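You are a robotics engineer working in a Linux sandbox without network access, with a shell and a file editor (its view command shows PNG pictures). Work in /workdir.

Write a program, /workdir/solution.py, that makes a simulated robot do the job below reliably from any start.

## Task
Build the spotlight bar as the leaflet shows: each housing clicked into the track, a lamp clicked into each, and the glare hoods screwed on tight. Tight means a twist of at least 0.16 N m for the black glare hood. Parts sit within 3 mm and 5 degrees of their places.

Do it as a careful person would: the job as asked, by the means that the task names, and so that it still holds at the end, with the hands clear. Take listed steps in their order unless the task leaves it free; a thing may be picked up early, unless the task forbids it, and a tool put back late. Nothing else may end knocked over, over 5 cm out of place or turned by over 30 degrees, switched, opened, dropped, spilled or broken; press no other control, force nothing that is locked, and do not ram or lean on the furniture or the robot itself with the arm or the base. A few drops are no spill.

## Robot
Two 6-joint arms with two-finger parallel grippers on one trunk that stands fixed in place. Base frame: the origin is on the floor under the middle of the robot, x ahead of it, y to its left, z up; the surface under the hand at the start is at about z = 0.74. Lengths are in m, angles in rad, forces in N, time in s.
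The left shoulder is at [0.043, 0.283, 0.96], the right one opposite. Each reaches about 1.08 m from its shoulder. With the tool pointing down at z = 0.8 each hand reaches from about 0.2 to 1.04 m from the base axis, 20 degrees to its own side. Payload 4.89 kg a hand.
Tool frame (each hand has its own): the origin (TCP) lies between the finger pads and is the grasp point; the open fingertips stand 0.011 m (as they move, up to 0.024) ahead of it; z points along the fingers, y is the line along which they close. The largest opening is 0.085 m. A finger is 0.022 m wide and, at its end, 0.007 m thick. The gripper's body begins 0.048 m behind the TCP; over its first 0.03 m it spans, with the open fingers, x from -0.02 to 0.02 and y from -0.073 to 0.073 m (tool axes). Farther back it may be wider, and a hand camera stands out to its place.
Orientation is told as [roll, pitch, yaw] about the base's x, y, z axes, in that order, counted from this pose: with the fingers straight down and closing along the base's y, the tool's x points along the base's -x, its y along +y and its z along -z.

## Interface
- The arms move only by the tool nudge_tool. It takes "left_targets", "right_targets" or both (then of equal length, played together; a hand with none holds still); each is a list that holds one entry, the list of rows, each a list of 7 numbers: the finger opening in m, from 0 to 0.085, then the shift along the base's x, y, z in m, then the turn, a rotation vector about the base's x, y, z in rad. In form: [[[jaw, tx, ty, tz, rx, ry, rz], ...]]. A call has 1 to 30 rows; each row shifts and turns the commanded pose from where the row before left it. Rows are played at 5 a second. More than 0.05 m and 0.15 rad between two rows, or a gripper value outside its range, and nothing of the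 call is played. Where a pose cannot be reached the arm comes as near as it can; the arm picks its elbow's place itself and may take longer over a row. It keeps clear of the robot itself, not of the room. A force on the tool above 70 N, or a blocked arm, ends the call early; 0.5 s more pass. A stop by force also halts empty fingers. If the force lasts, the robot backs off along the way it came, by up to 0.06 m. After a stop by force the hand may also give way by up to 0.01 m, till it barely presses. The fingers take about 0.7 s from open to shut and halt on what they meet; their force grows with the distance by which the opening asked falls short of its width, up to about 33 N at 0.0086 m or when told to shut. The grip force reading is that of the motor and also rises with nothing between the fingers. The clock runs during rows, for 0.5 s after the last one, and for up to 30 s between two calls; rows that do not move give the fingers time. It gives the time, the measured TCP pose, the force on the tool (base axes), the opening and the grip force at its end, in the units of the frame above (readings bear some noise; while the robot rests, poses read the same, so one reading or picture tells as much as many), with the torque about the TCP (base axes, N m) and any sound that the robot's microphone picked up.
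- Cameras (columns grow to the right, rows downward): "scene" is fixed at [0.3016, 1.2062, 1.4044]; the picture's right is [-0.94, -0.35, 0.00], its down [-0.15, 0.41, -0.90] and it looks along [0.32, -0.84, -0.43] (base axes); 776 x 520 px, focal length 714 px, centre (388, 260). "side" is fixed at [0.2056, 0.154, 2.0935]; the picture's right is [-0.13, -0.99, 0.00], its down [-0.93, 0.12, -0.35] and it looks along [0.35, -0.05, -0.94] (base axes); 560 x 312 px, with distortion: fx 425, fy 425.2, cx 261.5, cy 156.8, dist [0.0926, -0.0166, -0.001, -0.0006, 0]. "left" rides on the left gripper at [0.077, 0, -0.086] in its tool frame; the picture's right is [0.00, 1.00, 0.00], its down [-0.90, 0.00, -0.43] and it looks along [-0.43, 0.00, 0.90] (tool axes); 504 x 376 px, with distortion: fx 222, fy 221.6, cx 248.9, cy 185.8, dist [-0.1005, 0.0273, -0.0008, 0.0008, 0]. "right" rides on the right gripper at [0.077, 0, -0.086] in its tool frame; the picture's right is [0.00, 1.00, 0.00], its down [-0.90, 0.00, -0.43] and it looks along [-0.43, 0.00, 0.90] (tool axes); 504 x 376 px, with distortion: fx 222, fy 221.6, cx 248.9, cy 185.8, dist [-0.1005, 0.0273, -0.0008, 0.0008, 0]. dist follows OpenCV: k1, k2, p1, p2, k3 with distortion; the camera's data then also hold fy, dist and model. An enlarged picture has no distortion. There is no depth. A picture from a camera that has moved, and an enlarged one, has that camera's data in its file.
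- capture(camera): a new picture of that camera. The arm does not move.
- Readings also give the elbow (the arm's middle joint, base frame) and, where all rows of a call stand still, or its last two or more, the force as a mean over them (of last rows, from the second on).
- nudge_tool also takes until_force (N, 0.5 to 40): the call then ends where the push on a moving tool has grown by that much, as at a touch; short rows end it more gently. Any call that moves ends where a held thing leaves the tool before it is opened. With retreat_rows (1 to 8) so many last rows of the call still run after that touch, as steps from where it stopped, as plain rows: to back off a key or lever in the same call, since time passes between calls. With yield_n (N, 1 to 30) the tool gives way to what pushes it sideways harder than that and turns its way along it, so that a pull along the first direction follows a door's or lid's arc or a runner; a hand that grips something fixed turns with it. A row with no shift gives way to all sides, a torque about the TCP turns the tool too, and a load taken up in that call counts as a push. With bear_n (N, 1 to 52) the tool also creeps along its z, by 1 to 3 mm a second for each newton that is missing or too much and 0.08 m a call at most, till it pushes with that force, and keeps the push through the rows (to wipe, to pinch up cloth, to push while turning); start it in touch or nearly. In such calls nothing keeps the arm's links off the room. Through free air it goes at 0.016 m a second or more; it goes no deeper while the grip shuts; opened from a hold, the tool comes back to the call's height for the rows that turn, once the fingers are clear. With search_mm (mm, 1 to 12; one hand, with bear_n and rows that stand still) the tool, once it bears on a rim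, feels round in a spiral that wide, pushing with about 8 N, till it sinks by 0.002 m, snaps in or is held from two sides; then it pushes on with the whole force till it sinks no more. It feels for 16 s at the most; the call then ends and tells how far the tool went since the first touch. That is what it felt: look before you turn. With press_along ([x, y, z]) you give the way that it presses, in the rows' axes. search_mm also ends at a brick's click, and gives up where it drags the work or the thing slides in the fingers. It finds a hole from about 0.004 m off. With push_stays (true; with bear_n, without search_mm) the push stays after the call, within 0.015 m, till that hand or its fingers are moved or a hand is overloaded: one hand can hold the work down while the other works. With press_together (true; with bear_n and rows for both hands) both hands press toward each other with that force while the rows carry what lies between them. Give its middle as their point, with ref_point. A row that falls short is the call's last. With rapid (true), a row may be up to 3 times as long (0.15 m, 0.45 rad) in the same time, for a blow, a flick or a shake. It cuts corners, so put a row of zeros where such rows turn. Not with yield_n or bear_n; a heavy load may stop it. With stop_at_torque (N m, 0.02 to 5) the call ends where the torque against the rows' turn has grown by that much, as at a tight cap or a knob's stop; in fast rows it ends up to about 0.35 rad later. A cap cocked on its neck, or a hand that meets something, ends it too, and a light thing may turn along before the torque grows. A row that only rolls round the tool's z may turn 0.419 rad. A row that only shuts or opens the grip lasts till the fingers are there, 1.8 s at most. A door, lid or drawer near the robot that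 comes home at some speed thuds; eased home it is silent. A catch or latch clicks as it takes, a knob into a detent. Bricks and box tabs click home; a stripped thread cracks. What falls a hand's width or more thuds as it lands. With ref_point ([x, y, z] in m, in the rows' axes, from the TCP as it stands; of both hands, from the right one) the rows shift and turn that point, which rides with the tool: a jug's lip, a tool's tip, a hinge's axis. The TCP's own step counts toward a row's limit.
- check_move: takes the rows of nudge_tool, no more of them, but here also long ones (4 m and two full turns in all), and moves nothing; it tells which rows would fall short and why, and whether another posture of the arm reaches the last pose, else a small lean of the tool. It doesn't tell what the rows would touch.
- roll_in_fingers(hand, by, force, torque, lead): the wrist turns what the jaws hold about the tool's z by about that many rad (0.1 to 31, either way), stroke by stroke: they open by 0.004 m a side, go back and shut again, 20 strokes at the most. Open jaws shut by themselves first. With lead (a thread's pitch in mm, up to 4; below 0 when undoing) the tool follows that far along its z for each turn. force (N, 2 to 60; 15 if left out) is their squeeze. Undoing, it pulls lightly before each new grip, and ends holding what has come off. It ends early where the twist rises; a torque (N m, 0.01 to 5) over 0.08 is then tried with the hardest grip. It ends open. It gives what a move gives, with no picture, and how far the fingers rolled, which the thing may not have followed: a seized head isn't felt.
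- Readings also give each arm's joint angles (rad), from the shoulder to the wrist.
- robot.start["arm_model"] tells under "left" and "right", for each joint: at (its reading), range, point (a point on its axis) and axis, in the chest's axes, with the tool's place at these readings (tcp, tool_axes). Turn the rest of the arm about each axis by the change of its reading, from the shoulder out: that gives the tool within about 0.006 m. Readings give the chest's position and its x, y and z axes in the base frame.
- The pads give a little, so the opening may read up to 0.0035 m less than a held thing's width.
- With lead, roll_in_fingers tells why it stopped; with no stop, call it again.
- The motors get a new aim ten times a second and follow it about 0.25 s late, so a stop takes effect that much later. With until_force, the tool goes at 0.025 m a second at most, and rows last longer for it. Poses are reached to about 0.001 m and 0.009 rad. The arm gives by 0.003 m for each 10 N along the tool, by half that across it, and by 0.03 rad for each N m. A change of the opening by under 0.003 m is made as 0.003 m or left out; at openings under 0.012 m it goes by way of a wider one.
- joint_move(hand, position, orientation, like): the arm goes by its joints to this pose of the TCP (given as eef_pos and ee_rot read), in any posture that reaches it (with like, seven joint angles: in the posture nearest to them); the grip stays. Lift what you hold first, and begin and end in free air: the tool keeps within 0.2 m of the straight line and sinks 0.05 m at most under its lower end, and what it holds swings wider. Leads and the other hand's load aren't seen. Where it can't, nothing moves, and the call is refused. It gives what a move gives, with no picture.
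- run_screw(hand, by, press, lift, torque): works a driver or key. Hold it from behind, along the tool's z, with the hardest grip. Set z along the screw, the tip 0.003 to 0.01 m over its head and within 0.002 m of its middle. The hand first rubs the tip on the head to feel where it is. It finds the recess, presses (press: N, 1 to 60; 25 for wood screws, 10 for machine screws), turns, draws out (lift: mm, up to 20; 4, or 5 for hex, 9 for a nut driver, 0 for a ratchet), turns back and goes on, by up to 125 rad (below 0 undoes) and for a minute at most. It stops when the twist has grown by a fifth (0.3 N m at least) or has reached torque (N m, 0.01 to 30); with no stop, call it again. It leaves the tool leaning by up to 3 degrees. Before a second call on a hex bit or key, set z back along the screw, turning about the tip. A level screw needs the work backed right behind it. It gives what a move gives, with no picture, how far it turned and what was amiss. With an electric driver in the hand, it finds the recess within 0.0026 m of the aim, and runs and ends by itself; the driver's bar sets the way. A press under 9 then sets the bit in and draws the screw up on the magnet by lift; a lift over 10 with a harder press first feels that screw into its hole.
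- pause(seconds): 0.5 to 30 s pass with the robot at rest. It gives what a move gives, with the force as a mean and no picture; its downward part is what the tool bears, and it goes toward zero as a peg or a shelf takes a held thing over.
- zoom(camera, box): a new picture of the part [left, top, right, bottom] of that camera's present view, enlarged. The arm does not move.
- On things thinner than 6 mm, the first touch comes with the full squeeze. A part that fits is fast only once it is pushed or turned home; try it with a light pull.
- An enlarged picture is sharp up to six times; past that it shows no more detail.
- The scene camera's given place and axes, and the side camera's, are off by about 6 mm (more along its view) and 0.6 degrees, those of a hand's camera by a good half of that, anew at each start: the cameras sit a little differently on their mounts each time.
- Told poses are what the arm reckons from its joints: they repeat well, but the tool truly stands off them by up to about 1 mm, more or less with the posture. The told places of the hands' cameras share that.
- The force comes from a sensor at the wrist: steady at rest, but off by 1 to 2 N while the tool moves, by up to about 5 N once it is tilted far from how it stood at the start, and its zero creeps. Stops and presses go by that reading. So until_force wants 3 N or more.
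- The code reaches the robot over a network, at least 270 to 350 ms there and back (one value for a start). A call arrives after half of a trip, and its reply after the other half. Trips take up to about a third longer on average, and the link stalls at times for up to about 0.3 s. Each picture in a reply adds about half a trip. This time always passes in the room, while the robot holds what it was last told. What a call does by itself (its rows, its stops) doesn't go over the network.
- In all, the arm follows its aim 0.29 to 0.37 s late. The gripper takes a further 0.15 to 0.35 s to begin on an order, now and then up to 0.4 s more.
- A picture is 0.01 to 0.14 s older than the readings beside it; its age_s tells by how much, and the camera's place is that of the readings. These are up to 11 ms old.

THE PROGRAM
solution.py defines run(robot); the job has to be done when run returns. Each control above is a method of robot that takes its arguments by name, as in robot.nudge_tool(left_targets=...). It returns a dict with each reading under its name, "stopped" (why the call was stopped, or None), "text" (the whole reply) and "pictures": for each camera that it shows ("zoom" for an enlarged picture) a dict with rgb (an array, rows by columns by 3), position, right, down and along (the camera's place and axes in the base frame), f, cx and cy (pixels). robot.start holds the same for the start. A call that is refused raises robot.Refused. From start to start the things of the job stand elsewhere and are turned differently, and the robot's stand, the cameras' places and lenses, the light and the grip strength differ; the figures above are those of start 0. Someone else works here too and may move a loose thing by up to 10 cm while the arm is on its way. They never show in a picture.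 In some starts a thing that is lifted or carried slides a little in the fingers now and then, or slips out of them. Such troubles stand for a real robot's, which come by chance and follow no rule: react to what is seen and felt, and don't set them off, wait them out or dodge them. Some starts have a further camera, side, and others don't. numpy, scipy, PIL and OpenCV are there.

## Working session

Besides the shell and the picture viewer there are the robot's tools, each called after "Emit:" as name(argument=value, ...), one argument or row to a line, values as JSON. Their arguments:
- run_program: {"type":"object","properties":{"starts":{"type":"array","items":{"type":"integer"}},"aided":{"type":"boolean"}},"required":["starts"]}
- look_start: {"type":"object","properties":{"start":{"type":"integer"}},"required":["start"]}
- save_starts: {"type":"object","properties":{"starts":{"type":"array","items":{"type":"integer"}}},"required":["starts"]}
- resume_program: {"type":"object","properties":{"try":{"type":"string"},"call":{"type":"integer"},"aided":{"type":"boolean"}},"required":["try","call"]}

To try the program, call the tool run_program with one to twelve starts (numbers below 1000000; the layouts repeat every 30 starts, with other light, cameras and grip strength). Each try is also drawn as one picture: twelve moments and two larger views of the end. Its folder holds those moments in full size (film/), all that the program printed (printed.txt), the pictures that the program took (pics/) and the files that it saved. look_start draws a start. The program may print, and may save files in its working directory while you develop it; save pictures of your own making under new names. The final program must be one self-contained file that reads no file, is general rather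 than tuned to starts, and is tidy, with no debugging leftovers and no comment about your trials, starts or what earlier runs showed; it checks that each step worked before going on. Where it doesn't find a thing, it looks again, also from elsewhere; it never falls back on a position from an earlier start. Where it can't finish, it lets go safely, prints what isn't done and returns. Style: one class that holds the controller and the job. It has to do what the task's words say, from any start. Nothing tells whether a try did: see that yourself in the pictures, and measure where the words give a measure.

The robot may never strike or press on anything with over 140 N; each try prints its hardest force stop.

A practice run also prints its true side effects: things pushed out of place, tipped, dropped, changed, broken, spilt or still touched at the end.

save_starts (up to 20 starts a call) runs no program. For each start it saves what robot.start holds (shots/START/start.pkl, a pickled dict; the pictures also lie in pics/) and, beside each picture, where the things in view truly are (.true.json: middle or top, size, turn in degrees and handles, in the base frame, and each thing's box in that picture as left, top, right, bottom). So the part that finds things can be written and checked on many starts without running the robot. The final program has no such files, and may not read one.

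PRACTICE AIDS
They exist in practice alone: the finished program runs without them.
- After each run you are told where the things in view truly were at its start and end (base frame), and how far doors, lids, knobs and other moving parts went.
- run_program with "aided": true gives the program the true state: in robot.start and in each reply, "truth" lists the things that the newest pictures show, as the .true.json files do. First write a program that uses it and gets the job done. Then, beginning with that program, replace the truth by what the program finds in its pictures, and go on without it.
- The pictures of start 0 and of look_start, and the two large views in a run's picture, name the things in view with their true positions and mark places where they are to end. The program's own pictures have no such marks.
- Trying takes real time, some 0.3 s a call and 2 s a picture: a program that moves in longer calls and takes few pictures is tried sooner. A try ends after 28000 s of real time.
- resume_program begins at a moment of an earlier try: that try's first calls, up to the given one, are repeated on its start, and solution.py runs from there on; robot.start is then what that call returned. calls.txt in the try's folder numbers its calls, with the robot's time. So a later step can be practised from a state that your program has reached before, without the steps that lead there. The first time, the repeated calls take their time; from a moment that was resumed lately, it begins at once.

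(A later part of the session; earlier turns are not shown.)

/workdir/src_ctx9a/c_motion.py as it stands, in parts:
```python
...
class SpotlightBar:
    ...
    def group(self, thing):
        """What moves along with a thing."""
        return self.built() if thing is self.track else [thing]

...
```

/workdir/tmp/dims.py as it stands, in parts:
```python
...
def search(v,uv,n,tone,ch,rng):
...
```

Emit:
run_program(
  starts=[700,730,760,790,703,706,709,716],
)

```text
start 700: the program ran to its end; ended at 1132 s after 450 calls; force stops 0; side effects: none; picture: runs/034_start700/film.png
truly, at the start (base frame, m): white lighting track middle [0.86, -0.101, 0.753], turned -99.0 degrees; white spot housing middle [0.48, 0.18, 0.762], turned -124.0 degrees; white spot housing middle [0.686, 0.34, 0.762], turned -41.0 degrees; white spot housing middle [0.937, 0.255, 0.762], turned -37.0 degrees; reflector lamp middle [0.653, -0.398, 0.782], turned -80.0 degrees; reflector lamp middle [0.72, -0.387, 0.782], turned -80.0 degrees; reflector lamp middle [0.787, -0.376, 0.782], turned -80.0 degrees; black glare hood middle [0.665, -0.043, 0.762], turned 80.0 degrees; black glare hood middle [0.72, -0.187, 0.762], turned -173.0 degrees; black glare hood middle [0.583, -0.012, 0.762], turned -3.0 degrees; wooden lamp block middle [0.72, -0.387, 0.757], turned -80.0 degrees
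truly, at the end (base frame, m): white lighting track middle [0.858, -0.102, 0.753], turned -99.0 degrees; white spot housing middle [0.839, -0.225, 0.8], turned 81.0 degrees; white spot housing middle [0.858, -0.102, 0.8], turned 81.0 degrees; white spot housing middle [0.878, 0.022, 0.8], turned 81.0 degrees; reflector lamp middle [0.878, 0.022, 0.844], turned -58.0 degrees; reflector lamp middle [0.858, -0.102, 0.844], turned -58.0 degrees; reflector lamp middle [0.839, -0.225, 0.844], turned -89.0 degrees; black glare hood middle [0.878, 0.022, 0.863], turned 102.0 degrees; black glare hood middle [0.858, -0.102, 0.863], turned -142.0 degrees; black glare hood middle [0.839, -0.225, 0.863], turned -39.0 degrees
fast 9 calls 450 real 1572 | the housing has slipped out of the fingers. | the housing has slipped out of the fingers.

start 730: the program ran to its end; ended at 975 s after 401 calls; force stops 0; side effects: none; picture: runs/034_start730/film.png
truly, at the start (base frame, m): white lighting track middle [0.86, -0.101, 0.753], turned -99.0 degrees; white spot housing middle [0.48, 0.18, 0.762], turned -124.0 degrees; white spot housing middle [0.686, 0.34, 0.762], turned -41.0 degrees; white spot housing middle [0.937, 0.255, 0.762], turned -37.0 degrees; reflector lamp middle [0.653, -0.398, 0.782], turned -80.0 degrees; reflector lamp middle [0.72, -0.387, 0.782], turned -80.0 degrees; reflector lamp middle [0.787, -0.376, 0.782], turned -80.0 degrees; black glare hood middle [0.665, -0.043, 0.762], turned 80.0 degrees; black glare hood middle [0.72, -0.187, 0.762], turned -173.0 degrees; black glare hood middle [0.583, -0.012, 0.762], turned -3.0 degrees; wooden lamp block middle [0.72, -0.387, 0.757], turned -80.0 degrees
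truly, at the end (base frame, m): white lighting track middle [0.861, -0.101, 0.753], turned -99.0 degrees; white spot housing middle [0.842, -0.225, 0.8], turned 81.0 degrees; white spot housing middle [0.861, -0.101, 0.8], turned 81.0 degrees; white spot housing middle [0.88, 0.022, 0.8], turned 82.0 degrees; reflector lamp middle [0.88, 0.022, 0.844], turned -57.0 degrees; reflector lamp middle [0.861, -0.101, 0.844], turned -59.0 degrees; reflector lamp middle [0.842, -0.225, 0.844], turned -89.0 degrees; black glare hood middle [0.842, -0.225, 0.863], turned 57.0 degrees; black glare hood middle [0.861, -0.101, 0.863], turned -152.0 degrees; black glare hood middle [0.88, 0.022, 0.863], turned 28.0 degrees
fast 9 calls 401 real 1391 |

start 760: the program ran to its end; ended at 1016 s after 419 calls; force stops 0; side effects: none; picture: runs/034_start760/film.png
truly, at the start (base frame, m): white lighting track middle [0.86, -0.102, 0.753], turned -99.0 degrees; white spot housing middle [0.48, 0.18, 0.762], turned -124.0 degrees; white spot housing middle [0.686, 0.34, 0.762], turned -41.0 degrees; white spot housing middle [0.937, 0.255, 0.762], turned -37.0 degrees; reflector lamp middle [0.652, -0.399, 0.782], turned -80.0 degrees; reflector lamp middle [0.719, -0.387, 0.782], turned -80.0 degrees; reflector lamp middle [0.787, -0.376, 0.782], turned -80.0 degrees; black glare hood middle [0.665, -0.043, 0.762], turned 80.0 degrees; black glare hood middle [0.72, -0.187, 0.762], turned -174.0 degrees; black glare hood middle [0.583, -0.012, 0.762], turned -3.0 degrees; wooden lamp block middle [0.719, -0.387, 0.757], turned -80.0 degrees
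truly, at the end (base frame, m): white lighting track middle [0.859, -0.102, 0.753], turned -99.0 degrees; white spot housing middle [0.84, -0.225, 0.8], turned 81.0 degrees; white spot housing middle [0.859, -0.102, 0.8], turned 82.0 degrees; white spot housing middle [0.878, 0.022, 0.8], turned 82.0 degrees; reflector lamp middle [0.878, 0.022, 0.844], turned -58.0 degrees; reflector lamp middle [0.859, -0.102, 0.844], turned -59.0 degrees; reflector lamp middle [0.84, -0.225, 0.844], turned -89.0 degrees; black glare hood middle [0.859, -0.102, 0.863], turned 74.0 degrees; black glare hood middle [0.878, 0.022, 0.863], turned -133.0 degrees; black glare hood middle [0.84, -0.225, 0.863], turned -36.0 degrees
fast 9 calls 419 real 1428 |

start 790: the program ran to its end; ended at 1001 s after 382 calls; force stops 0; side effects: none; picture: runs/034_start790/film.png
truly, at the start (base frame, m): white lighting track middle [0.86, -0.102, 0.753], turned -99.0 degrees; white spot housing middle [0.48, 0.18, 0.762], turned -124.0 degrees; white spot housing middle [0.686, 0.34, 0.762], turned -41.0 degrees; white spot housing middle [0.937, 0.255, 0.762], turned -37.0 degrees; reflector lamp middle [0.652, -0.399, 0.782], turned -80.0 degrees; reflector lamp middle [0.719, -0.387, 0.782], turned -80.0 degrees; reflector lamp middle [0.787, -0.376, 0.782], turned -80.0 degrees; black glare hood middle [0.665, -0.043, 0.762], turned 80.0 degrees; black glare hood middle [0.72, -0.187, 0.762], turned -174.0 degrees; black glare hood middle [0.583, -0.012, 0.762], turned -3.0 degrees; wooden lamp block middle [0.719, -0.387, 0.757], turned -80.0 degrees
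truly, at the end (base frame, m): white lighting track middle [0.859, -0.103, 0.753], turned -99.0 degrees; white spot housing middle [0.839, -0.227, 0.8], turned 81.0 degrees; white spot housing middle [0.859, -0.103, 0.8], turned 81.0 degrees; white spot housing middle [0.878, 0.02, 0.8], turned 81.0 degrees; reflector lamp middle [0.878, 0.02, 0.844], turned -58.0 degrees; reflector lamp middle [0.859, -0.103, 0.844], turned -60.0 degrees; reflector lamp middle [0.839, -0.227, 0.844], turned -89.0 degrees; black glare hood middle [0.878, 0.02, 0.863], turned 107.0 degrees; black glare hood middle [0.859, -0.103, 0.863], turned -160.0 degrees; black glare hood middle [0.839, -0.227, 0.863], turned -28.0 degrees
fast 9 calls 382 real 1383 |

start 703: the program ran to its end; ended at 996 s after 383 calls; force stops 0; side effects: none; picture: runs/034_start703/film.png
truly, at the start (base frame, m): white lighting track middle [0.743, 0.12, 0.753], turned -92.0 degrees; white spot housing middle [0.689, 0.383, 0.762], turned -177.0 degrees; white spot housing middle [0.869, 0.228, 0.762], turned 145.0 degrees; white spot housing middle [0.554, 0.216, 0.762], turned 42.0 degrees; reflector lamp middle [0.716, -0.181, 0.782], turned -98.0 degrees; reflector lamp middle [0.784, -0.191, 0.782], turned -98.0 degrees; reflector lamp middle [0.851, -0.201, 0.782], turned -98.0 degrees; black glare hood middle [0.677, 0.473, 0.762], turned -174.0 degrees; black glare hood middle [0.562, 0.105, 0.762], turned 14.0 degrees; black glare hood middle [0.49, 0.355, 0.762], turned 106.0 degrees; wooden lamp block middle [0.784, -0.191, 0.757], turned -98.0 degrees
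truly, at the end (base frame, m): white lighting track middle [0.743, 0.121, 0.753], turned -93.0 degrees; white spot housing middle [0.743, 0.121, 0.8], turned 88.0 degrees; white spot housing middle [0.738, -0.004, 0.8], turned 87.0 degrees; white spot housing middle [0.749, 0.246, 0.8], turned 88.0 degrees; reflector lamp middle [0.749, 0.246, 0.844], turned -71.0 degrees; reflector lamp middle [0.743, 0.121, 0.844], turned -71.0 degrees; reflector lamp middle [0.738, -0.004, 0.844], turned -72.0 degrees; black glare hood middle [0.743, 0.121, 0.863], turned 160.0 degrees; black glare hood middle [0.738, -0.004, 0.863], turned 28.0 degrees; black glare hood middle [0.749, 0.246, 0.863], turned 102.0 degrees
fast 9 calls 383 real 1412 | [77] SET DOWN

start 706: the program ran to its end; ended at 1292 s after 478 calls; force stops 0; side effects: none; picture: runs/034_start706/film.png
truly, at the start (base frame, m): white lighting track middle [0.718, 0.048, 0.753], turned 89.0 degrees; white spot housing middle [0.722, 0.357, 0.762], turned 8.0 degrees; white spot housing middle [0.589, 0.371, 0.762], turned 15.0 degrees; white spot housing middle [0.564, 0.105, 0.762], turned 141.0 degrees; reflector lamp middle [0.589, -0.316, 0.782], turned -93.0 degrees; reflector lamp middle [0.657, -0.32, 0.782], turned -93.0 degrees; reflector lamp middle [0.725, -0.325, 0.782], turned -93.0 degrees; black glare hood middle [0.454, -0.075, 0.762], turned 90.0 degrees; black glare hood middle [0.81, 0.094, 0.762], turned -72.0 degrees; black glare hood middle [0.871, -0.236, 0.762], turned -61.0 degrees; wooden lamp block middle [0.657, -0.32, 0.757], turned -93.0 degrees
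truly, at the end (base frame, m): white lighting track middle [0.719, 0.048, 0.753], turned 89.0 degrees; white spot housing middle [0.717, -0.077, 0.8], turned 90.0 degrees; white spot housing middle [0.719, 0.048, 0.8], turned 90.0 degrees; white spot housing middle [0.72, 0.173, 0.8], turned -91.0 degrees; reflector lamp middle [0.719, 0.048, 0.844], turned -70.0 degrees; reflector lamp middle [0.717, -0.077, 0.844], turned -63.0 degrees; reflector lamp middle [0.72, 0.173, 0.844], turned -63.0 degrees; black glare hood middle [0.719, 0.048, 0.863], turned 101.0 degrees; black glare hood middle [0.717, -0.077, 0.863], turned -69.0 degrees; black glare hood middle [0.72, 0.173, 0.863], turned -11.0 degrees
fast 9 calls 478 real 1933 | the housing has slipped out of the fingers. | [137] PUSH FREE housing [0.7887 0.0729 0.7707] ('left', array([-0.  , -0.06,  0.  ])) | no housing could be taken. | [166] SET DOWN | the housing isn't where it was.

start 709: the program ran to its end; ended at 927 s after 357 calls; force stops 0; side effects: none; picture: runs/034_start709/film.png
truly, at the start (base frame, m): white lighting track middle [0.681, -0.052, 0.753], turned -89.0 degrees; white spot housing middle [0.82, 0.038, 0.762], turned 168.0 degrees; white spot housing middle [0.854, 0.352, 0.762], turned -40.0 degrees; white spot housing middle [0.831, 0.18, 0.762], turned -148.0 degrees; reflector lamp middle [0.657, -0.377, 0.782], turned -77.0 degrees; reflector lamp middle [0.724, -0.362, 0.782], turned -77.0 degrees; reflector lamp middle [0.79, -0.347, 0.782], turned -77.0 degrees; black glare hood middle [0.613, 0.244, 0.762], turned 77.0 degrees; black glare hood middle [0.568, 0.145, 0.762], turned -127.0 degrees; black glare hood middle [0.499, -0.07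, 0.762], turned 155.0 degrees; wooden lamp block middle [0.724, -0.362, 0.757], turned -77.0 degrees
truly, at the end (base frame, m): white lighting track middle [0.682, -0.051, 0.753], turned -90.0 degrees; white spot housing middle [0.682, -0.051, 0.8], turned 90.0 degrees; white spot housing middle [0.683, -0.176, 0.8], turned 91.0 degrees; white spot housing middle [0.681, 0.074, 0.8], turned 90.0 degrees; reflector lamp middle [0.682, -0.051, 0.844], turned -47.0 degrees; reflector lamp middle [0.683, -0.176, 0.844], turned -77.0 degrees; reflector lamp middle [0.681, 0.074, 0.844], turned -47.0 degrees; black glare hood middle [0.682, -0.051, 0.863], turned 61.0 degrees; black glare hood middle [0.683, -0.176, 0.863], turned -137.0 degrees; black glare hood middle [0.681, 0.074, 0.863], turned 177.0 degrees
fast 9 calls 357 real 1334 |

start 716: the program ran to its end; ended at 1042 s after 397 calls; force stops 0; side effects: none; picture: runs/034_start716/film.png
truly, at the start (base frame, m): white lighting track middle [0.762, 0.037, 0.753], turned -88.0 degrees; white spot housing middle [0.801, 0.507, 0.762], turned -22.0 degrees; white spot housing middle [0.521, 0.308, 0.762], turned -146.0 degrees; white spot housing middle [0.968, 0.403, 0.762], turned 69.0 degrees; reflector lamp middle [0.648, -0.274, 0.782], turned -78.0 degrees; reflector lamp middle [0.715, -0.26, 0.782], turned -78.0 degrees; reflector lamp middle [0.781, -0.246, 0.782], turned -78.0 degrees; black glare hood middle [0.566, -0.02, 0.762], turned 121.0 degrees; black glare hood middle [0.639, 0.177, 0.762], turned -136.0 degrees; black glare hood middle [0.881, 0.134, 0.762], turned -144.0 degrees; wooden lamp block middle [0.715, -0.26, 0.757], turned -78.0 degrees
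truly, at the end (base frame, m): white lighting track middle [0.762, 0.038, 0.753], turned -88.0 degrees; white spot housing middle [0.762, 0.038, 0.8], turned 92.0 degrees; white spot housing middle [0.757, 0.162, 0.8], turned 92.0 degrees; white spot housing middle [0.767, -0.087, 0.8], turned 92.0 degrees; reflector lamp middle [0.767, -0.087, 0.844], turned -75.0 degrees; reflector lamp middle [0.762, 0.038, 0.844], turned -46.0 degrees; reflector lamp middle [0.757, 0.162, 0.844], turned -47.0 degrees; black glare hood middle [0.762, 0.038, 0.863], turned 137.0 degrees; black glare hood middle [0.757, 0.162, 0.863], turned -126.0 degrees; black glare hood middle [0.767, -0.087, 0.863], turned 172.0 degrees
fast 9 calls 397 real 1428 | the housing isn't where it was. | [101] SET DOWN
```

```bash
cd /workdir && cat > tmp/tw2.py <<'EOF'
import sys,glob,re
for f in sorted(glob.glob(f'/workdir/runs/{sys.argv[1]}*/log.txt')):
    L=open(f).read().splitlines(); tw=[]; total=0; out=[]
    for l in L:
        if 'TIGHTEN' in l: out.append('\n   ')
        if m:=re.search(r'roll \S+ total (\S+)',l): total=float(m.group(1))
        if m:=re.search(r'twist (\S+) (held|open)',l): tw.append(float(m.group(1)))
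        if m:=re.search(r'drawn (\S+)',l):
            if m.group(1)=='True' or len(sys.argv)>2: out.append(f'[{total:.2f}: '+' '.join(f'{t-tw[0]:.2f}' for t in tw[1:-1])+f' = {tw[-2]-tw[-1]:.3f}{"T" if m.group(1)=="True" else ""}]')
            else: out.append(f'({total:.1f} {len(tw)-2} {tw[-2]-tw[-1]:.2f})')
            tw=[]
    print(f.split('/')[-2],' '.join(out))
EOF
python3 tmp/tw2.py 034
```

```text
034_start700 
    [18.70: 0.12 0.15 0.19 0.20 0.24 = 0.229T] 
    [18.67: 0.10 0.14 0.17 0.21 0.23 = 0.226T] 
    [18.71: 0.14 0.21 0.28 = 0.270T]
034_start703 
    [18.76: 0.08 0.15 0.14 0.19 0.21 0.24 = 0.250T] 
    [18.62: 0.10 0.16 0.18 0.24 = 0.206T] 
    [18.72: 0.12 0.17 0.21 0.22 0.25 = 0.260T]
034_start706 
    [18.70: 0.14 0.18 0.20 0.22 0.25 = 0.260T] 
    [18.68: 0.12 0.14 0.16 0.20 0.23 = 0.230T] 
    [18.66: 0.18 0.24 = 0.227T]
034_start709 
    [18.70: 0.18 0.18 0.23 0.23 = 0.246T] 
    [18.66: 0.18 0.21 0.25 = 0.244T] 
    [18.68: 0.11 0.15 0.17 0.20 0.24 = 0.246T]
034_start716 
    [18.68: 0.16 0.18 0.21 0.25 = 0.233T] 
    [18.71: 0.12 0.16 0.18 0.22 0.26 = 0.264T] 
    [18.71: 0.12 0.15 0.19 0.23 0.24 = 0.251T]
034_start730 
    [18.72: 0.17 0.18 0.21 0.26 = 0.247T] 
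    [18.72: 0.09 0.11 0.14 0.17 0.17 0.28 = 0.267T] 
    [18.68: 0.21 0.24 = 0.255T]
034_start760 
    [18.75: 0.08 0.11 0.14 0.18 0.22 0.23 0.26 = 0.250T] 
    [18.72: 0.14 0.20 0.22 0.24 = 0.251T] 
    [18.69: 0.16 0.19 0.20 0.28 = 0.280T]
034_start790 
    [18.66: 0.17 0.20 0.26 = 0.233T] 
    [18.66: 0.11 0.14 0.18 0.21 0.23 = 0.226T] 
    [18.65: 0.24 = 0.206T]
```

View /workdir/runs/034_start706/film.png

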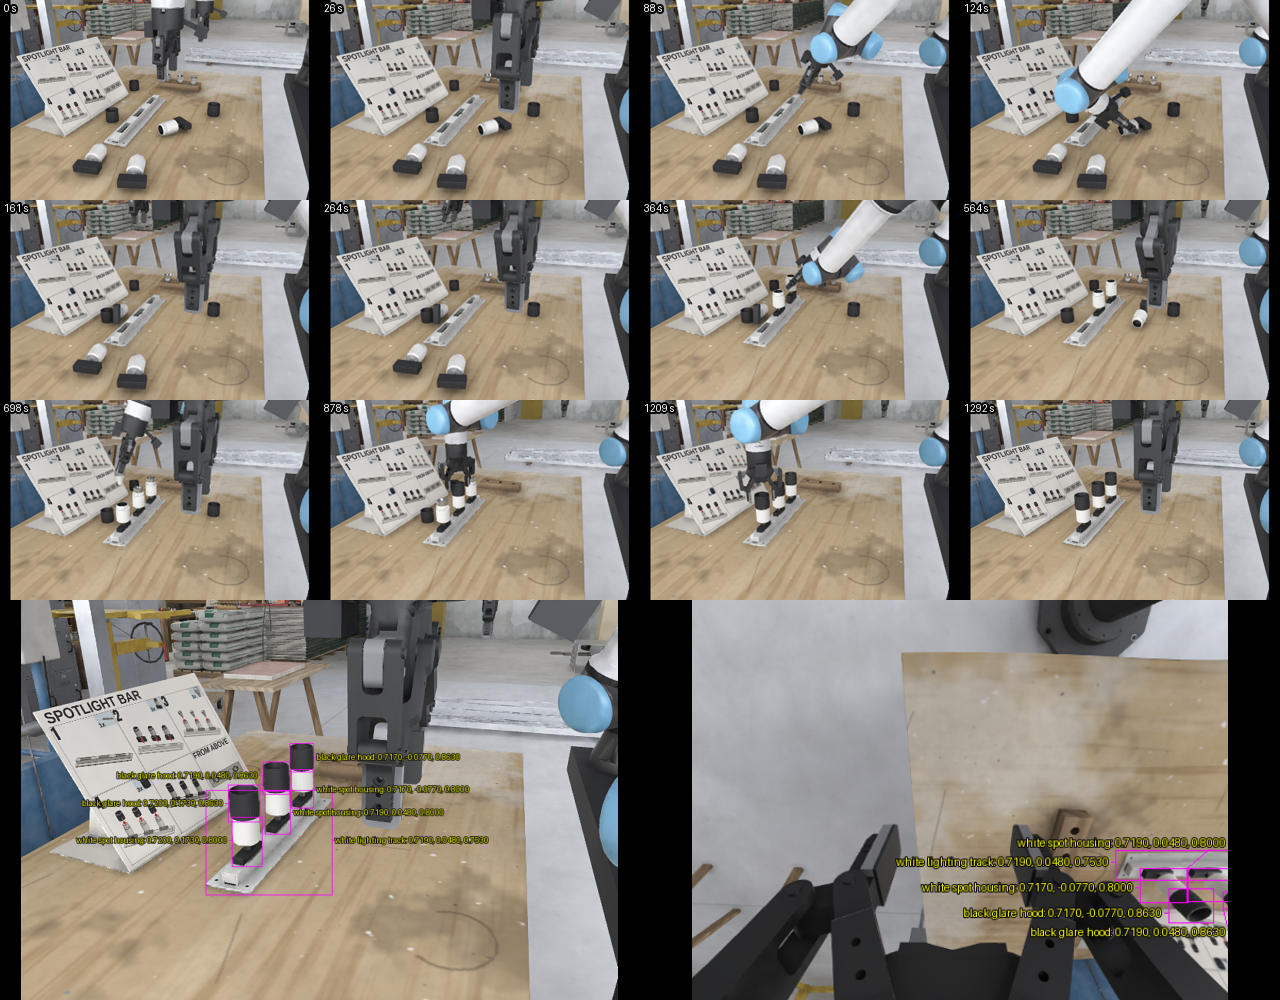

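```bash
cd /workdir && ./mk.sh && cp solution.py tmp/clean_035.py && awk 'length>120' solution.py | wc -l && cat src/d_vision.py src/e_find.py
```

```text
0

    # ------------------------------------------------------------------ pictures

    def view(self, hand, picture):
        return SimpleNamespace(
            hand=hand, image=picture["rgb"], focal=np.array([picture["f"], picture.get("fy", picture["f"])]),
            centre=np.array([picture["cx"], picture["cy"]]) - 0.5, lens=picture.get("dist"),
            tool=self.tool(hand), opening=self.width(hand),
            load=[Thing(load.kind, self.tool(hand) @ load.in_hand) for load in [self.held[hand]] if load])

    def camera(self, view):
        return view.tool @ self.mount[view.hand]

    @staticmethod
    def pixels(view, points):
        """Where points given in the camera's frame show in its picture."""
        flat = points[..., :2] / np.maximum(points[..., 2:], 1e-3)
        if view.lens is not None:
            k1, k2, p1, p2, k3 = view.lens
            x, y = np.moveaxis(np.clip(flat, -3, 3), -1, 0)
            r = x * x + y * y
            gain = 1 + r * (k1 + r * (k2 + r * k3))
            flat = np.stack([x * gain + 2 * p1 * x * y + p2 * (r + 2 * x * x),
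                             y * gain + p1 * (r + 2 * y * y) + 2 * p2 * x * y], -1)
        return flat * view.focal + view.centre

    def in_picture(self, view, points, border=4):
        shown = self.pixels(view, points)
        inside = (shown > border).all(-1) & (shown < np.array(view.image.shape[1::-1]) - 1 - border).all(-1)
        return inside & (np.linalg.norm(points[..., :2], axis=-1) < 1.7 * points[..., 2])

    def look(self, hand, places=None, margin=0.03):
        """A picture from the hand's camera: the whole view, or the part round these places enlarged."""
        if places is None:
            return self.view(hand, self.note(self.robot.capture(camera=hand))["pictures"][hand])
        whole = self.lenses[hand]
        size = np.array(whole.image.shape[1::-1], float)
        seen = carry(inverse(self.tool(hand) @ self.mount[hand]), np.reshape(places, (-1, 3)))
        shown, spare = self.pixels(whole, seen), margin * whole.focal / np.maximum(seen[:, 2:], 0.05)
        low, high = (shown - spare).min(0), (shown + spare).max(0)
        half = size / 2 * np.clip(((high - low) / size).max(), 1 / 6, 0.85)
        middle = np.clip((low + high) / 2, half, size - half)
        box = [int(round(v)) for v in (*(middle - half), *(middle + half))]
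        return self.view(hand, self.note(self.robot.zoom(camera=hand, box=box))["pictures"]["zoom"])

    # ------------------------------------------------------------------ fitting a part's edges to pictures

    @staticmethod
    def outline(edges, eye):
        """Where a part's edges lie as seen from `eye`, the way out across them, and which of them show."""
        points, tangents, first, second = (edges[:, i:i + 3] for i in (0, 3, 6, 9))
        radius, mode = edges[:, 12:13], edges[:, 13]
        sight = eye - points
        facing = [(normal * unit(sight)).sum(1) for normal in (first, second)]
        sight = sight - tangents * (sight * tangents).sum(1, keepdims=True)
        out = np.cross(tangents, unit(sight))
        out *= np.sign((out * (second + first * (mode == OUTLINE)[:, None])).sum(1, keepdims=True))
        shows = np.where(mode == OUTLINE, facing[0] * facing[1] < 0, facing[0] > mode)
        near = np.minimum(radius / np.maximum(np.linalg.norm(sight, axis=1, keepdims=True), 1e-6), 1)
        return points + radius * (out * np.sqrt(1 - near ** 2) + unit(sight) * near), out, shows

    def unhidden(self, view, points, things, own=None):
        """Which of these points, lying on the thing `own`, neither the gripper nor the things hide."""
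        eye = self.camera(view)[:3, 3]
        sight, depths = unit(eye - points), np.arange(0.05, 0.15, 0.004)
        in_gripper = gripper_distance(carry(inverse(view.tool), eye - sight[:, None] * depths[:, None]), view.opening)
        free = ~((in_gripper < 0) & (depths < np.linalg.norm(eye - points, axis=1, keepdims=True))).any(1)
        steps = np.concatenate([np.geomspace(0.002, 0.02, 9), np.arange(0.026, 0.22, 0.007)])
        for thing in set(things):
            near = free & (np.linalg.norm(np.cross(centre(thing) - points, sight), axis=1) < thing.shape.span)
            ray = points[near, None] + sight[near, None] * steps[:, None]
            free[near] = distance(thing, ray).min(1, initial=1) > (-0.0005 if thing is own else 0.001)
        return free

    @staticmethod
    def find_edges(view, places, normals, tones, colours, reach):
        """The offsets along the normals to the likeliest edges of the right tone, and their steepness."""
        offsets = np.arange(-np.ceil(reach) - 2, np.ceil(reach) + 2.1, 0.5)
        rows, image, profile = np.arange(len(places)), view.image @ CHANNELS, 0
        for along in (-1.2, 0, 1.2):
            start = places + along * normals[:, ::-1] * [1, -1]
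            grid = (start[:, None] + offsets[:, None] * normals[:, None]).astype(np.float32)
            strip = cv2.remap(image, grid[..., 0], grid[..., 1], cv2.INTER_CUBIC, borderMode=cv2.BORDER_REPLICATE)
            profile = profile + strip[rows, :, colours.astype(int)] / 3
        slope = 2 * ndimage.gaussian_filter1d(profile, 1.6, order=1, axis=1)
        slope = np.where(tones[:, None] == 0, np.abs(slope), -tones[:, None] * slope)
        inner = slope[:, 1:-1]
        peaks = np.where((inner >= slope[:, :-2]) & (inner > slope[:, 2:]), np.maximum(inner, 0), 0)
        best = (np.sqrt(peaks) * np.exp(-0.85 * (offsets[1:-1] / reach) ** 2)).argmax(1)
        a, b, c = (slope[rows, best + k] for k in range(3))
        fraction = np.clip(0.25 * (a - c) / np.minimum(a - 2 * b + c, -1e-6), -0.5, 0.5)
        return offsets[best + 1] + fraction, peaks[rows, best]

    def match(self, thing, view, reach, hiding):
        """Measures, for each edge sample that shows, how far the picture's edge lies from the model's."""
        edges, camera = thing.shape.edges, self.camera(view)
        points, out, shows = self.outline(edges, carry(inverse(thing.pose), camera[:3, 3]))
        points, to_camera = carry(thing.pose, points), inverse(camera)
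        shows &= self.in_picture(view, carry(to_camera, points))
        shows[shows] = self.unhidden(view, points[shows], [*hiding, *view.load * (thing.in_hand is None)], thing)
        if shows.sum() < 6:
            return None
        points, edges, out = points[shows], edges[shows], out[shows]
        places = self.pixels(view, carry(to_camera, points))
        flow = np.stack([(self.pixels(view, carry(to_camera, points + 1e-5 * axis)) - places) / 1e-5
                         for axis in np.eye(3)], 2)
        tangents, outward = (np.einsum("nij,nj->ni", flow, v @ thing.pose[:3, :3].T) for v in (edges[:, 3:6], out))
        normals = unit(tangents[:, ::-1] * [1, -1])
        normals *= np.sign((normals * outward).sum(1, keepdims=True))
        gradient = np.einsum("ni,nij->nj", normals, flow)
        scale = np.median(np.linalg.norm(gradient, axis=1))
        reach = max(2.0, reach * scale)
        offsets, steepness = self.find_edges(view, places, normals, edges[:, 14], edges[:, 15], reach)
        return SimpleNamespace(points=points, places=places, gradient=gradient, offsets=offsets,
                               steepness=steepness, noise=max(np.hypot(0.3, 0.00012 * scale), reach / 6),
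                               good=(steepness > 2.5) & (np.abs(offsets) < np.hypot(0.8, 0.0004 * scale)))

    def fit(self, group, views, slack, reaches=(6, 4, 2.5, 1.5, 1, 0.7), hiding=(), calibrate=False):
        """Moves things as one so that their edges meet those in the views; returns the share that do.

        `slack` is how far they may be off sideways and in height (m), in tilt and in yaw (rad), or else a
        6 x 6 matrix whose columns are their likely shifts and turns. `reaches` (mm) are the distances over
        which edges are sought, round by round. With `calibrate` the camera's mount is fitted too."""
        if np.ndim(slack) == 1:
            slack = np.diag(np.array(slack)[[0, 0, 1, 2, 2, 3]])
        hand, starts = views[0].hand, [thing.pose for thing in group]
        mount, middle = self.mount[hand], centre(group[0])
        mount_slack = np.repeat([0.003, 0.005], 3) * calibrate
        view_slack = np.repeat([0.0003, 0.001], 3) * (len(views) > 1)
        total = np.zeros(12 + 6 * len(views))
        for reach in (*reaches, None):
            seen = [(i, match) for i, view in enumerate(views) for thing in group
                    if (match := self.match(thing, view, (reach or reaches[-1]) * MM, [*group, *hiding]))]
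            if not seen:
                return 0.0
            if reach is None:
                good = np.concatenate([match.good for _, match in seen])
                return good.sum() / max(len(good), 30)
            blocks = []
            for i, match in seen:
                camera = self.camera(views[i])
                gradient, local = match.gradient @ camera[:3, :3], carry(inverse(camera), match.points)
                by_camera = -np.hstack([gradient, np.cross(local, gradient)])
                block = np.zeros((len(local), len(total)))
                block[:, :6] = np.hstack([match.gradient, np.cross(match.points - middle, match.gradient)]) @ slack
                block[:, 6:12], block[:, 12 + 6 * i:18 + 6 * i] = by_camera * mount_slack, by_camera * view_slack
                blocks.append(np.c_[block / match.noise, match.offsets / match.noise,
                                    np.clip((match.steepness - 1.5) / 6, 0, 1)])
            table = np.vstack(blocks)
            jacobian, offsets, trust = table[:, :-2], table[:, -2], table[:, -1]
            total[12:] = 0
            step = np.zeros_like(total)
            for bound in (4, 3, 2, 1.5, 1.5, 1.5):
                weighted = jacobian.T * (0.3 * trust / (1 + ((offsets - jacobian @ step) / bound) ** 2))
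                step = np.linalg.solve(weighted @ jacobian + np.eye(len(total)), weighted @ offsets - total)
            total += step
            shift, spin = np.split(slack @ total[:6], 2)
            for thing, start in zip(group, starts):
                thing.pose = frame(middle + shift - turn(spin) @ middle, turn(spin)) @ start
            if calibrate:
                shift, spin = np.split(mount_slack * total[6:12], 2)
                self.mount[hand] = mount @ frame(shift, turn(spin))

    # ------------------------------------------------------------------ finding things on the table

    def tones_seen(self, view, height):
        """The table's map at this height as a view shows it (+1 white, -1 black), and how well it does."""
        points, camera = np.dstack([MAP, np.full(MAP.shape[:2], self.table + height)]), self.camera(view)
        seen = carry(inverse(camera), points)
        grid = self.pixels(view, seen).astype(np.float32)
        colour = cv2.remap(view.image.astype(np.float32), grid[..., 0], grid[..., 1], cv2.INTER_LINEAR)
        free = np.zeros(points[::3, ::3].shape[:2], np.float32)
        inside = self.in_picture(view, seen)
        free[inside[::3, ::3]] = self.unhidden(view, points[::3, ::3][inside[::3, ::3]], view.load)
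        free = inside & (cv2.resize(cv2.erode(free, np.ones((3, 3))), inside.shape[::-1]) > 0.99)
        steep = free * unit(camera[:3, 3] - points)[..., 2] ** 6
        warmth = colour[..., RED] / (colour[..., BLUE] + 1)
        wood = np.median(colour[(steep > 0.3) & (warmth >= np.median(warmth[steep > 0.3]))], axis=0)
        red, _, blue = np.moveaxis(colour / wood, -1, 0)
        white = np.clip((blue - 1.15 * np.clip(red, 0.7, 1)) / 0.33, 0, 1)
        return white - (1 - white) * np.clip((0.9 - red) / 0.55, 0, 1), steep

    def tone_map(self, views, height):
        tones, weights = np.stack([self.tones_seen(view, height) for view in views], 1)
        return ((tones * weights).sum(0) / (weights.sum(0) + 1e-6)).astype(np.float32)

    @staticmethod
    def footprint(shape, rest):
        """The tones of a thing that rests so, seen from above, and the cells that it and a margin cover."""
        span = np.arange(-(count := shape.span // CELL + 4), count + 1) * CELL
        x, y, z = np.meshgrid(span, span, np.arange(0.109, 0, -0.003), indexing="ij")
        points = carry(inverse(rest), np.stack([x, y, z], -1))
        inside = shape.distance(points) < 0.0008
        top = np.take_along_axis(points, inside.argmax(2)[..., None, None], 2)[:, :, 0]
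        solid = ndimage.binary_fill_holes(inside.any(2))
        tone = shape.tone(top) * solid
        return np.nan_to_num(tone), ndimage.binary_dilation(solid, iterations=4) & np.isfinite(tone)

    def proposals(self, tones, kind, rest):
        """The poses at which a thing that rests so matches the map, the best first."""
        shape = PARTS[kind]
        pattern, cover = (a.astype(np.float32) for a in self.footprint(shape, rest))
        middle = ((len(pattern) - 1) / 2,) * 2
        yaws = np.arange(-np.pi, np.pi, 0.012 / shape.span)
        if kind in ("lamp", "hood") and abs(rest[2, 2]) > 0.99:
            yaws = yaws[:1]
        elif rest[2, 2] > 0.99:
            yaws = yaws[np.abs(yaws) < (0.6 if kind == "leaflet" else 1.6)]
        scores = []
        for yaw in yaws:
            spin = cv2.getRotationMatrix2D(middle, np.degrees(yaw), 1)
            turned, covered = (cv2.warpAffine(a, spin, a.shape) for a in (pattern, cover))
            turned -= covered * turned.sum() / covered.sum()
            spread = cv2.filter2D(tones ** 2, -1, covered) - cv2.filter2D(tones, -1, covered) ** 2 / covered.sum()
            norm = np.sqrt((turned ** 2).sum() * (spread + 0.02 * covered.sum()))
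            scores.append(cv2.filter2D(tones, -1, turned) / norm)
        best, which = np.max(scores, 0), np.argmax(scores, 0)
        peaks = (best == ndimage.maximum_filter(best, 11)) & (best > 0.3) & (MAP[..., 0] < REACH)
        return [frame((*MAP[cell], self.table), turn(Z * yaws[which[cell]])) @ rest
                for cell in sorted(map(tuple, np.argwhere(peaks)), key=lambda cell: -best[cell])]

    def best_views(self, thing, views, count=3):
        """The views that show a thing from nearest by, with nothing in the way."""
        middle, top = centre(thing), centre(thing)[None] + Z * 0.06
        showing = [view for view in views if self.in_picture(view, carry(inverse(self.camera(view)), middle), 25)
                   and self.unhidden(view, top, self.others(thing))[0]]
        return sorted(showing, key=lambda view: np.linalg.norm(self.camera(view)[:3, 3] - middle))[:count]

    @staticmethod
    def resting_slack(thing, sideways):
        """The likely shifts and turns of a thing that rests on the table."""
        axis = thing.pose[:3, 2]
        slack = np.diag([sideways, sideways, 0.0002, 0.002, 0.002, min(sideways / thing.shape.span, 0.15)])
        if abs(axis[2]) < 0.9:
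            slack[3:, 3:5] = np.transpose([0.12 * axis, 0.02 * np.cross(axis, Z)])
        return slack

    def confirm(self, thing, views):
        """Fits a thing that is roughly known to the views that show it best; returns the share of its edges found."""
        shares, poses, start = [], [], thing.pose
        reaches = (30, 20, 12, 8, 5, 3, 2) if thing.kind == "leaflet" else (12, 8, 5, 3, 2, 1)
        for view in self.best_views(thing, views):
            self.put(thing, start)
            shares.append(self.fit(self.group(thing), [view], self.resting_slack(thing, 0.01), reaches, self.things))
            poses.append(thing.pose)
        if not shares:
            return 0.0
        share = np.mean(sorted(shares)[-2:])
        self.put(thing, poses[np.argmax(shares - 0.1 * np.arange(len(shares)))] if share > LIKELY else start)
        return share

    def sight(self, thing, view):
        """Fits a loose part to a close view, if need be in height and tilt too; returns the share of edges found."""
        share, probe = self.confirm(thing, [view]), Thing(thing.kind, thing.pose)
        if share < 0.8:
            free = self.fit([probe], [view], (0.004, 0.003, 0.1, 0.1), (8, 5, 3, 2, 1.5, 1), self.others(thing))
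            if free > max(share + 0.1, FOUND) and not self.is_sunk(probe, thing):
                thing.pose, share = probe.pose, free
        return share

    def agreement(self, thing, views):
        """The share of a part's edges that are found where they are due, in the two views that show most of them."""
        slack = (0.001, 0.001, 0.01, 0.005)
        shares = [self.fit([Thing(thing.kind, thing.pose)], [view], slack, (3, 2, 1.5, 1), self.others(thing))
                  for view in self.best_views(thing, views, 4)]
        return np.mean(sorted([0, 0] + shares)[-2:])

    def is_taken(self, thing):
        """Tells whether a thing would be where another one is known to be."""
        middle = centre(thing)[None]
        return self.is_sunk(thing) or any(
            distance(other, middle)[0] < 0.008 or np.linalg.norm(centre(other) - middle) < 0.028
            for other in self.things if other.kind != "block")

    def is_sunk(self, thing, ignore=None):
        """Tells whether a part would reach into the table, the track or a loose thing."""
        points, others = surface(thing), [other for other in self.loose("leaflet", *STEPS) if other is not ignore]
        return thing.kind in STEPS and (
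            points[:, 2].min() < self.table - 0.007 or distance(self.track, points).min() < -0.003
            or any((distance(other, points) < -0.004).mean() > 0.12 for other in others))

    def is_borne(self, thing):
        """Tells whether a part would rest on something."""
        points = surface(thing)
        return min(points[:, 2].min() - self.table, self.gap(np.pad(points, ((0, 0), (0, 1))))) < 0.006

    def seek_resting(self, views, maps, kind, rest, height):
        """Things of a kind that may rest so, anywhere on the table, each with the share of its edges found."""
        found = (Thing(kind, pose) for pose in self.proposals(maps(height), kind, rest))
        found = itertools.islice(itertools.filterfalse(self.is_taken, found), {"lamp": 60, "leaflet": 4}.get(kind, 20))
        shares = {thing: self.confirm(thing, views) for thing in found}
        return {thing: self.agreement(thing, views) if self.calibrated and kind in STEPS else share
                for thing, share in shares.items() if share > LIKELY and not self.is_taken(thing)}

    def surprise(self, view):
        """For each line of sight to the table's map: the height at which it meets what is known,
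        the tone seen along it, and by how much that differs from the tone that is due."""
        (tones, weights), eye = self.tones_seen(view, 0), self.camera(view)[:3, 3]
        ends = np.dstack([MAP, np.full(MAP.shape[:2], self.table)])
        rays, levels = (eye - ends) / (eye[2] - self.table), np.arange(0.15, 0, -0.003)
        heights, due = np.where(weights > 0.01, 0.0, 1.0), np.zeros_like(tones)
        for thing in self.things:
            near = np.linalg.norm(np.cross(centre(thing) - ends, unit(rays)), axis=2) < thing.shape.span
            near &= heights < 1
            points = carry(inverse(thing.pose), ends[near, None] + rays[near, None] * levels[:, None])
            inside = thing.shape.distance(points) < 0.0008
            first = inside.argmax(1)
            top, tone = levels[first] * inside.any(1), thing.shape.tone(points[np.arange(len(first)), first])
            due[near], heights[near] = np.where(top > heights[near], (tone, top), (due[near], heights[near]))
        return eye, np.where(np.isnan(due), 1.0, heights), tones, np.nan_to_num(tones - due) ** 2

    def gains(self, kind, places, rotations, surprises, caution):
        """How much better the views are explained with a part at each of these poses."""
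        *vectors, due = skin(kind)
        points, normals = (np.float32(v) @ np.float32(rotations).transpose(0, 2, 1) for v in vectors)
        points += places[:, None] - Z * self.table
        total = -3 * (points[..., 2] < -0.003).mean(1)
        for eye, heights, tones, errors in surprises:
            sight = np.float32(eye - Z * self.table) - points
            cells = (points[..., :2] - sight[..., :2] * points[..., 2:] / sight[..., 2:] - MAP[0, 0]) / CELL + 0.5
            cells = np.ravel_multi_index(np.moveaxis(cells.astype(int), 2, 0), MAP.shape[:2], mode="clip")
            facing = np.maximum((normals * unit(sight[:, :1])).sum(2), 0) * (points[..., 2] > heights.take(cells))
            explained = errors.take(cells) - caution * (tones.take(cells) - due) ** 2
            total += 4 * (facing * explained).mean(1) / len(surprises)
        return total

    def guesses(self, kind, spot, surprises):
        """Poses of any kind near a spot at which a part explains the views, the best first."""
        shape, random, climbers = PARTS[kind], self.random, np.arange(20)
        places = (*spot, self.table) + random.uniform((-0.055, -0.055, 0.01), (0.055, 0.055, 0.14), (4000, 3))
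        rotations = Rotation.from_quat(random.normal(size=(4000, 4))).as_matrix()
        best = np.argsort(-self.gains(kind, places, rotations, surprises, 0.4))[climbers]
        for spread in np.geomspace(1, 0.1, 14):
            steps = random.normal(size=(len(climbers), 30, 6)) * spread
            steps[:, 0] = 0
            shifts, turns = np.split(steps.reshape(-1, 6), 2, axis=1)
            places = np.repeat(places[best], 30, axis=0) + 0.2 * shape.span * shifts
            rotations = Rotation.from_rotvec(0.5 * turns).as_matrix() @ np.repeat(rotations[best], 30, axis=0)
            gains = self.gains(kind, places, rotations, surprises, 1 - 0.5 * spread)
            best = gains.reshape(-1, 30).argmax(1) + 30 * climbers
        return [frame(places[i], rotations[i]) @ frame(-shape.middle)
                for i in best[np.argsort(-gains[best])] if gains[i] > 0.05]

    def seek_fallen(self, views, kind, spots):
        """Parts of a kind that may lie in any pose at these spots, each with the share of its edges found."""
        surprises, found = {id(view): self.surprise(view) for view in views}, []
        for spot in spots:
            near = self.best_views(Thing(kind, frame((*spot, self.table))), views, 5)
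            for pose in self.guesses(kind, spot, [surprises[id(view)] for view in near])[:8] if near[1:] else ():
                thing = Thing(kind, pose)
                showing, slack = self.best_views(thing, views, 4), (0.004, 0.005, 0.15, 0.15)
                if showing[1:] and self.fit([thing], showing, slack, (8, 5, 3, 2, 1.5, 1), self.things) > 0.45:
                    found.append(thing)
        return {thing: self.agreement(thing, views) for thing in found if self.is_borne(thing)}

    def searches(self, views, maps, kind, thorough):
        """The finds of one search after the other: in the seats, on the table, and round where a part was lost."""
        lost = kind in STEPS and kind in self.last_seen and self.calibrated
        if lost:
            seated = [Thing(kind, self.on_seat(kind, seat)) for seat in self.open_seats(kind)]
            yield {thing: self.agreement(thing, views) for thing in seated}
        for rest, height in PARTS[kind].rests:
            yield self.seek_resting(views, maps, kind, rest, height)
        for spots in (SPOTS[:9], SPOTS[9:])[:1 + thorough] if lost else ():
            yield self.seek_fallen(views, kind, self.last_seen[kind] + spots)

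    def seek(self, views, maps, kind, thorough):
        """Seeks the missing things of a kind. Doubtful finds count only when all searches have failed."""
        shares, searches = {}, self.searches(views, maps, kind, thorough)
        while self.missing(kind) and (found := next(searches, None)) is not None:
            shares.update(found)
            self.accept(shares, SURE if self.calibrated else FOUND)
        if thorough:
            self.accept(shares, LIKELY)

    def accept(self, shares, needed):
        """Notes the best of these finds, as far as such things are missing."""
        for thing in sorted(shares, key=shares.get, reverse=True):
            if (self.missing(thing.kind) and shares[thing] > needed and not self.is_sunk(thing)
                    and all(np.linalg.norm(centre(other) - centre(thing)) > 0.022 for other in self.known(thing.kind))):
                self.add(thing)

    def add(self, thing):
        """Notes a thing that is found; a part that has dropped straight into a seat is left there."""
        if thing.kind == "hood" and thing.pose[2, 2] < 0:
            thing.pose = tipped(thing, X * np.pi)
        self.things.append(thing)
        for seat in self.open_seats(thing.kind) if thing.kind in STEPS else ():
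            seated = self.on_seat(thing.kind, seat)
            if thing.pose[2, 2] > 0.997 and np.linalg.norm(thing.pose[:3, 3] - seated[:3, 3]) < 0.0035:
                thing.pose = seated
                self.seats[seat].append(thing)
                if thing.kind != "hood" and self.has_clicked():
                    self.note_fast(seat)

    def seek_bar(self, views, maps):
        """Finds the track, with whatever is built into it; tells whether it did."""
        (rest, height), along, found = self.track.shape.rests[0], self.track.pose[:3, 0], [(0.0, self.track.pose)]
        for pose in self.proposals(maps(height), "track", rest)[:5]:
            self.put(self.track, spun(pose, np.pi * (pose[:3, 0] @ along < 0)))
            found.append((self.confirm(self.track, views), self.track.pose))
        share, pose = max(found, key=lambda entry: entry[0])
        self.put(self.track, pose)
        return share > FOUND

    def seek_block(self, views):
        """Finds the lamps' block by the lamps that stand in it."""
        lamps = np.array([thing.pose[:3, 3] for thing in self.known("lamp")
                          if thing.pose[2, 2] > 0.9 and 0.015 < thing.pose[2, 3] - self.table < 0.023]).reshape(-1, 3)
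        holes = np.outer([-1, 0, 1], X * HOLE_PITCH * MM)

        def holds_them(block):
            apart = carry(block.pose, holes)[:, None, :2] - lamps[:, :2]
            return (np.linalg.norm(apart, axis=2).min(0) < 0.012).all()

        if len(lamps) and not any(map(holds_them, self.known("block"))):
            blocks = [Thing("block", frame((*lamps[0, :2], self.table), turn(Z * yaw)) @ frame(hole))
                      for yaw in np.arange(0, np.pi, 0.1) for hole in holes]
            blocks = sorted(filter(holds_them, blocks), key=lambda block: self.confirm(block, views))
            if blocks:
                self.things = [thing for thing in self.things if thing.kind != "block"] + blocks[-1:]

    def survey(self, places):
        """Pictures of the table from above."""
        views = []
        for hand, side in zip(HANDS, (1, -1)):
            self.make_way(hand)
            for x, y, height, tilt in places:
                if self.travel(hand, frame((x, side * y, self.table + height), turn(-Y * tilt) @ DOWN)):
                    views.append(self.look(hand))
        return views

    def take_stock(self, views, thorough=False):
        """Checks the known things in these views and seeks the others; tells whether all are known then."""
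        maps = functools.cache(lambda height: self.tone_map(views, height))
        for thing in self.loose("leaflet", *STEPS):
            if self.confirm(thing, views) < LIKELY:
                self.forget(thing)
        self.bar_known = self.confirm(self.track, views) > 0.82 or self.seek_bar(views, maps)
        for parts in self.seats:
            if self.bar_known and parts and parts[-1] not in self.fast and self.agreement(parts[-1], views) < LIKELY:
                self.forget(parts.pop())
        for kind in ("leaflet", "housing", "hood", "lamp"):
            self.seek(views, maps, kind, thorough)
        self.seek_block(views)
        return self.bar_known and not any(self.missing(kind) for kind in ("leaflet", *STEPS))

    def look_round(self):
        views = self.survey(FIRST_SURVEY)
        if not self.take_stock(views):
            views += self.survey(SECOND_SURVEY)
            self.take_stock(views, thorough=True)
        return views

    def calibrate(self, hand):
        """Learns how the hand's camera sits on it, and the table's height, from views all round the track."""
        self.make_way(hand)
        middle, views = centre(self.track), []
        for yaw, tilts in ((0, (0.44, -0.2)), (1.5, (0.3, -0.2)), (-1.5, (-0.2, 0.3))):
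            for tilt in tilts[:5 - len(views)]:
                rotation = turn(Z * yaw) @ turn(-Y * tilt) @ DOWN
                poses = (frame(middle - X * back - rotation @ carry(self.mount[hand], Z * 0.27), rotation)
                         for back in (0, 0.06, 0.12))
                if any(self.travel(hand, pose) for pose in poses if self.stance(hand, pose, WIDE, hover=0) is not None):
                    views.append(self.look(hand))
        mount, pose = self.mount[hand], self.track.pose
        if len(views) > 2 and self.fit(self.built(), views, (0.01, 0.001, 0.002, 0.03), (10, 6, 4, 2.5, 1.5, 1, 0.7),
                                       self.things, calibrate=True) > FOUND:
            self.table = self.track.pose[2, 3]
            return True
        self.mount[hand] = mount
        self.put(self.track, pose)
        return False
```

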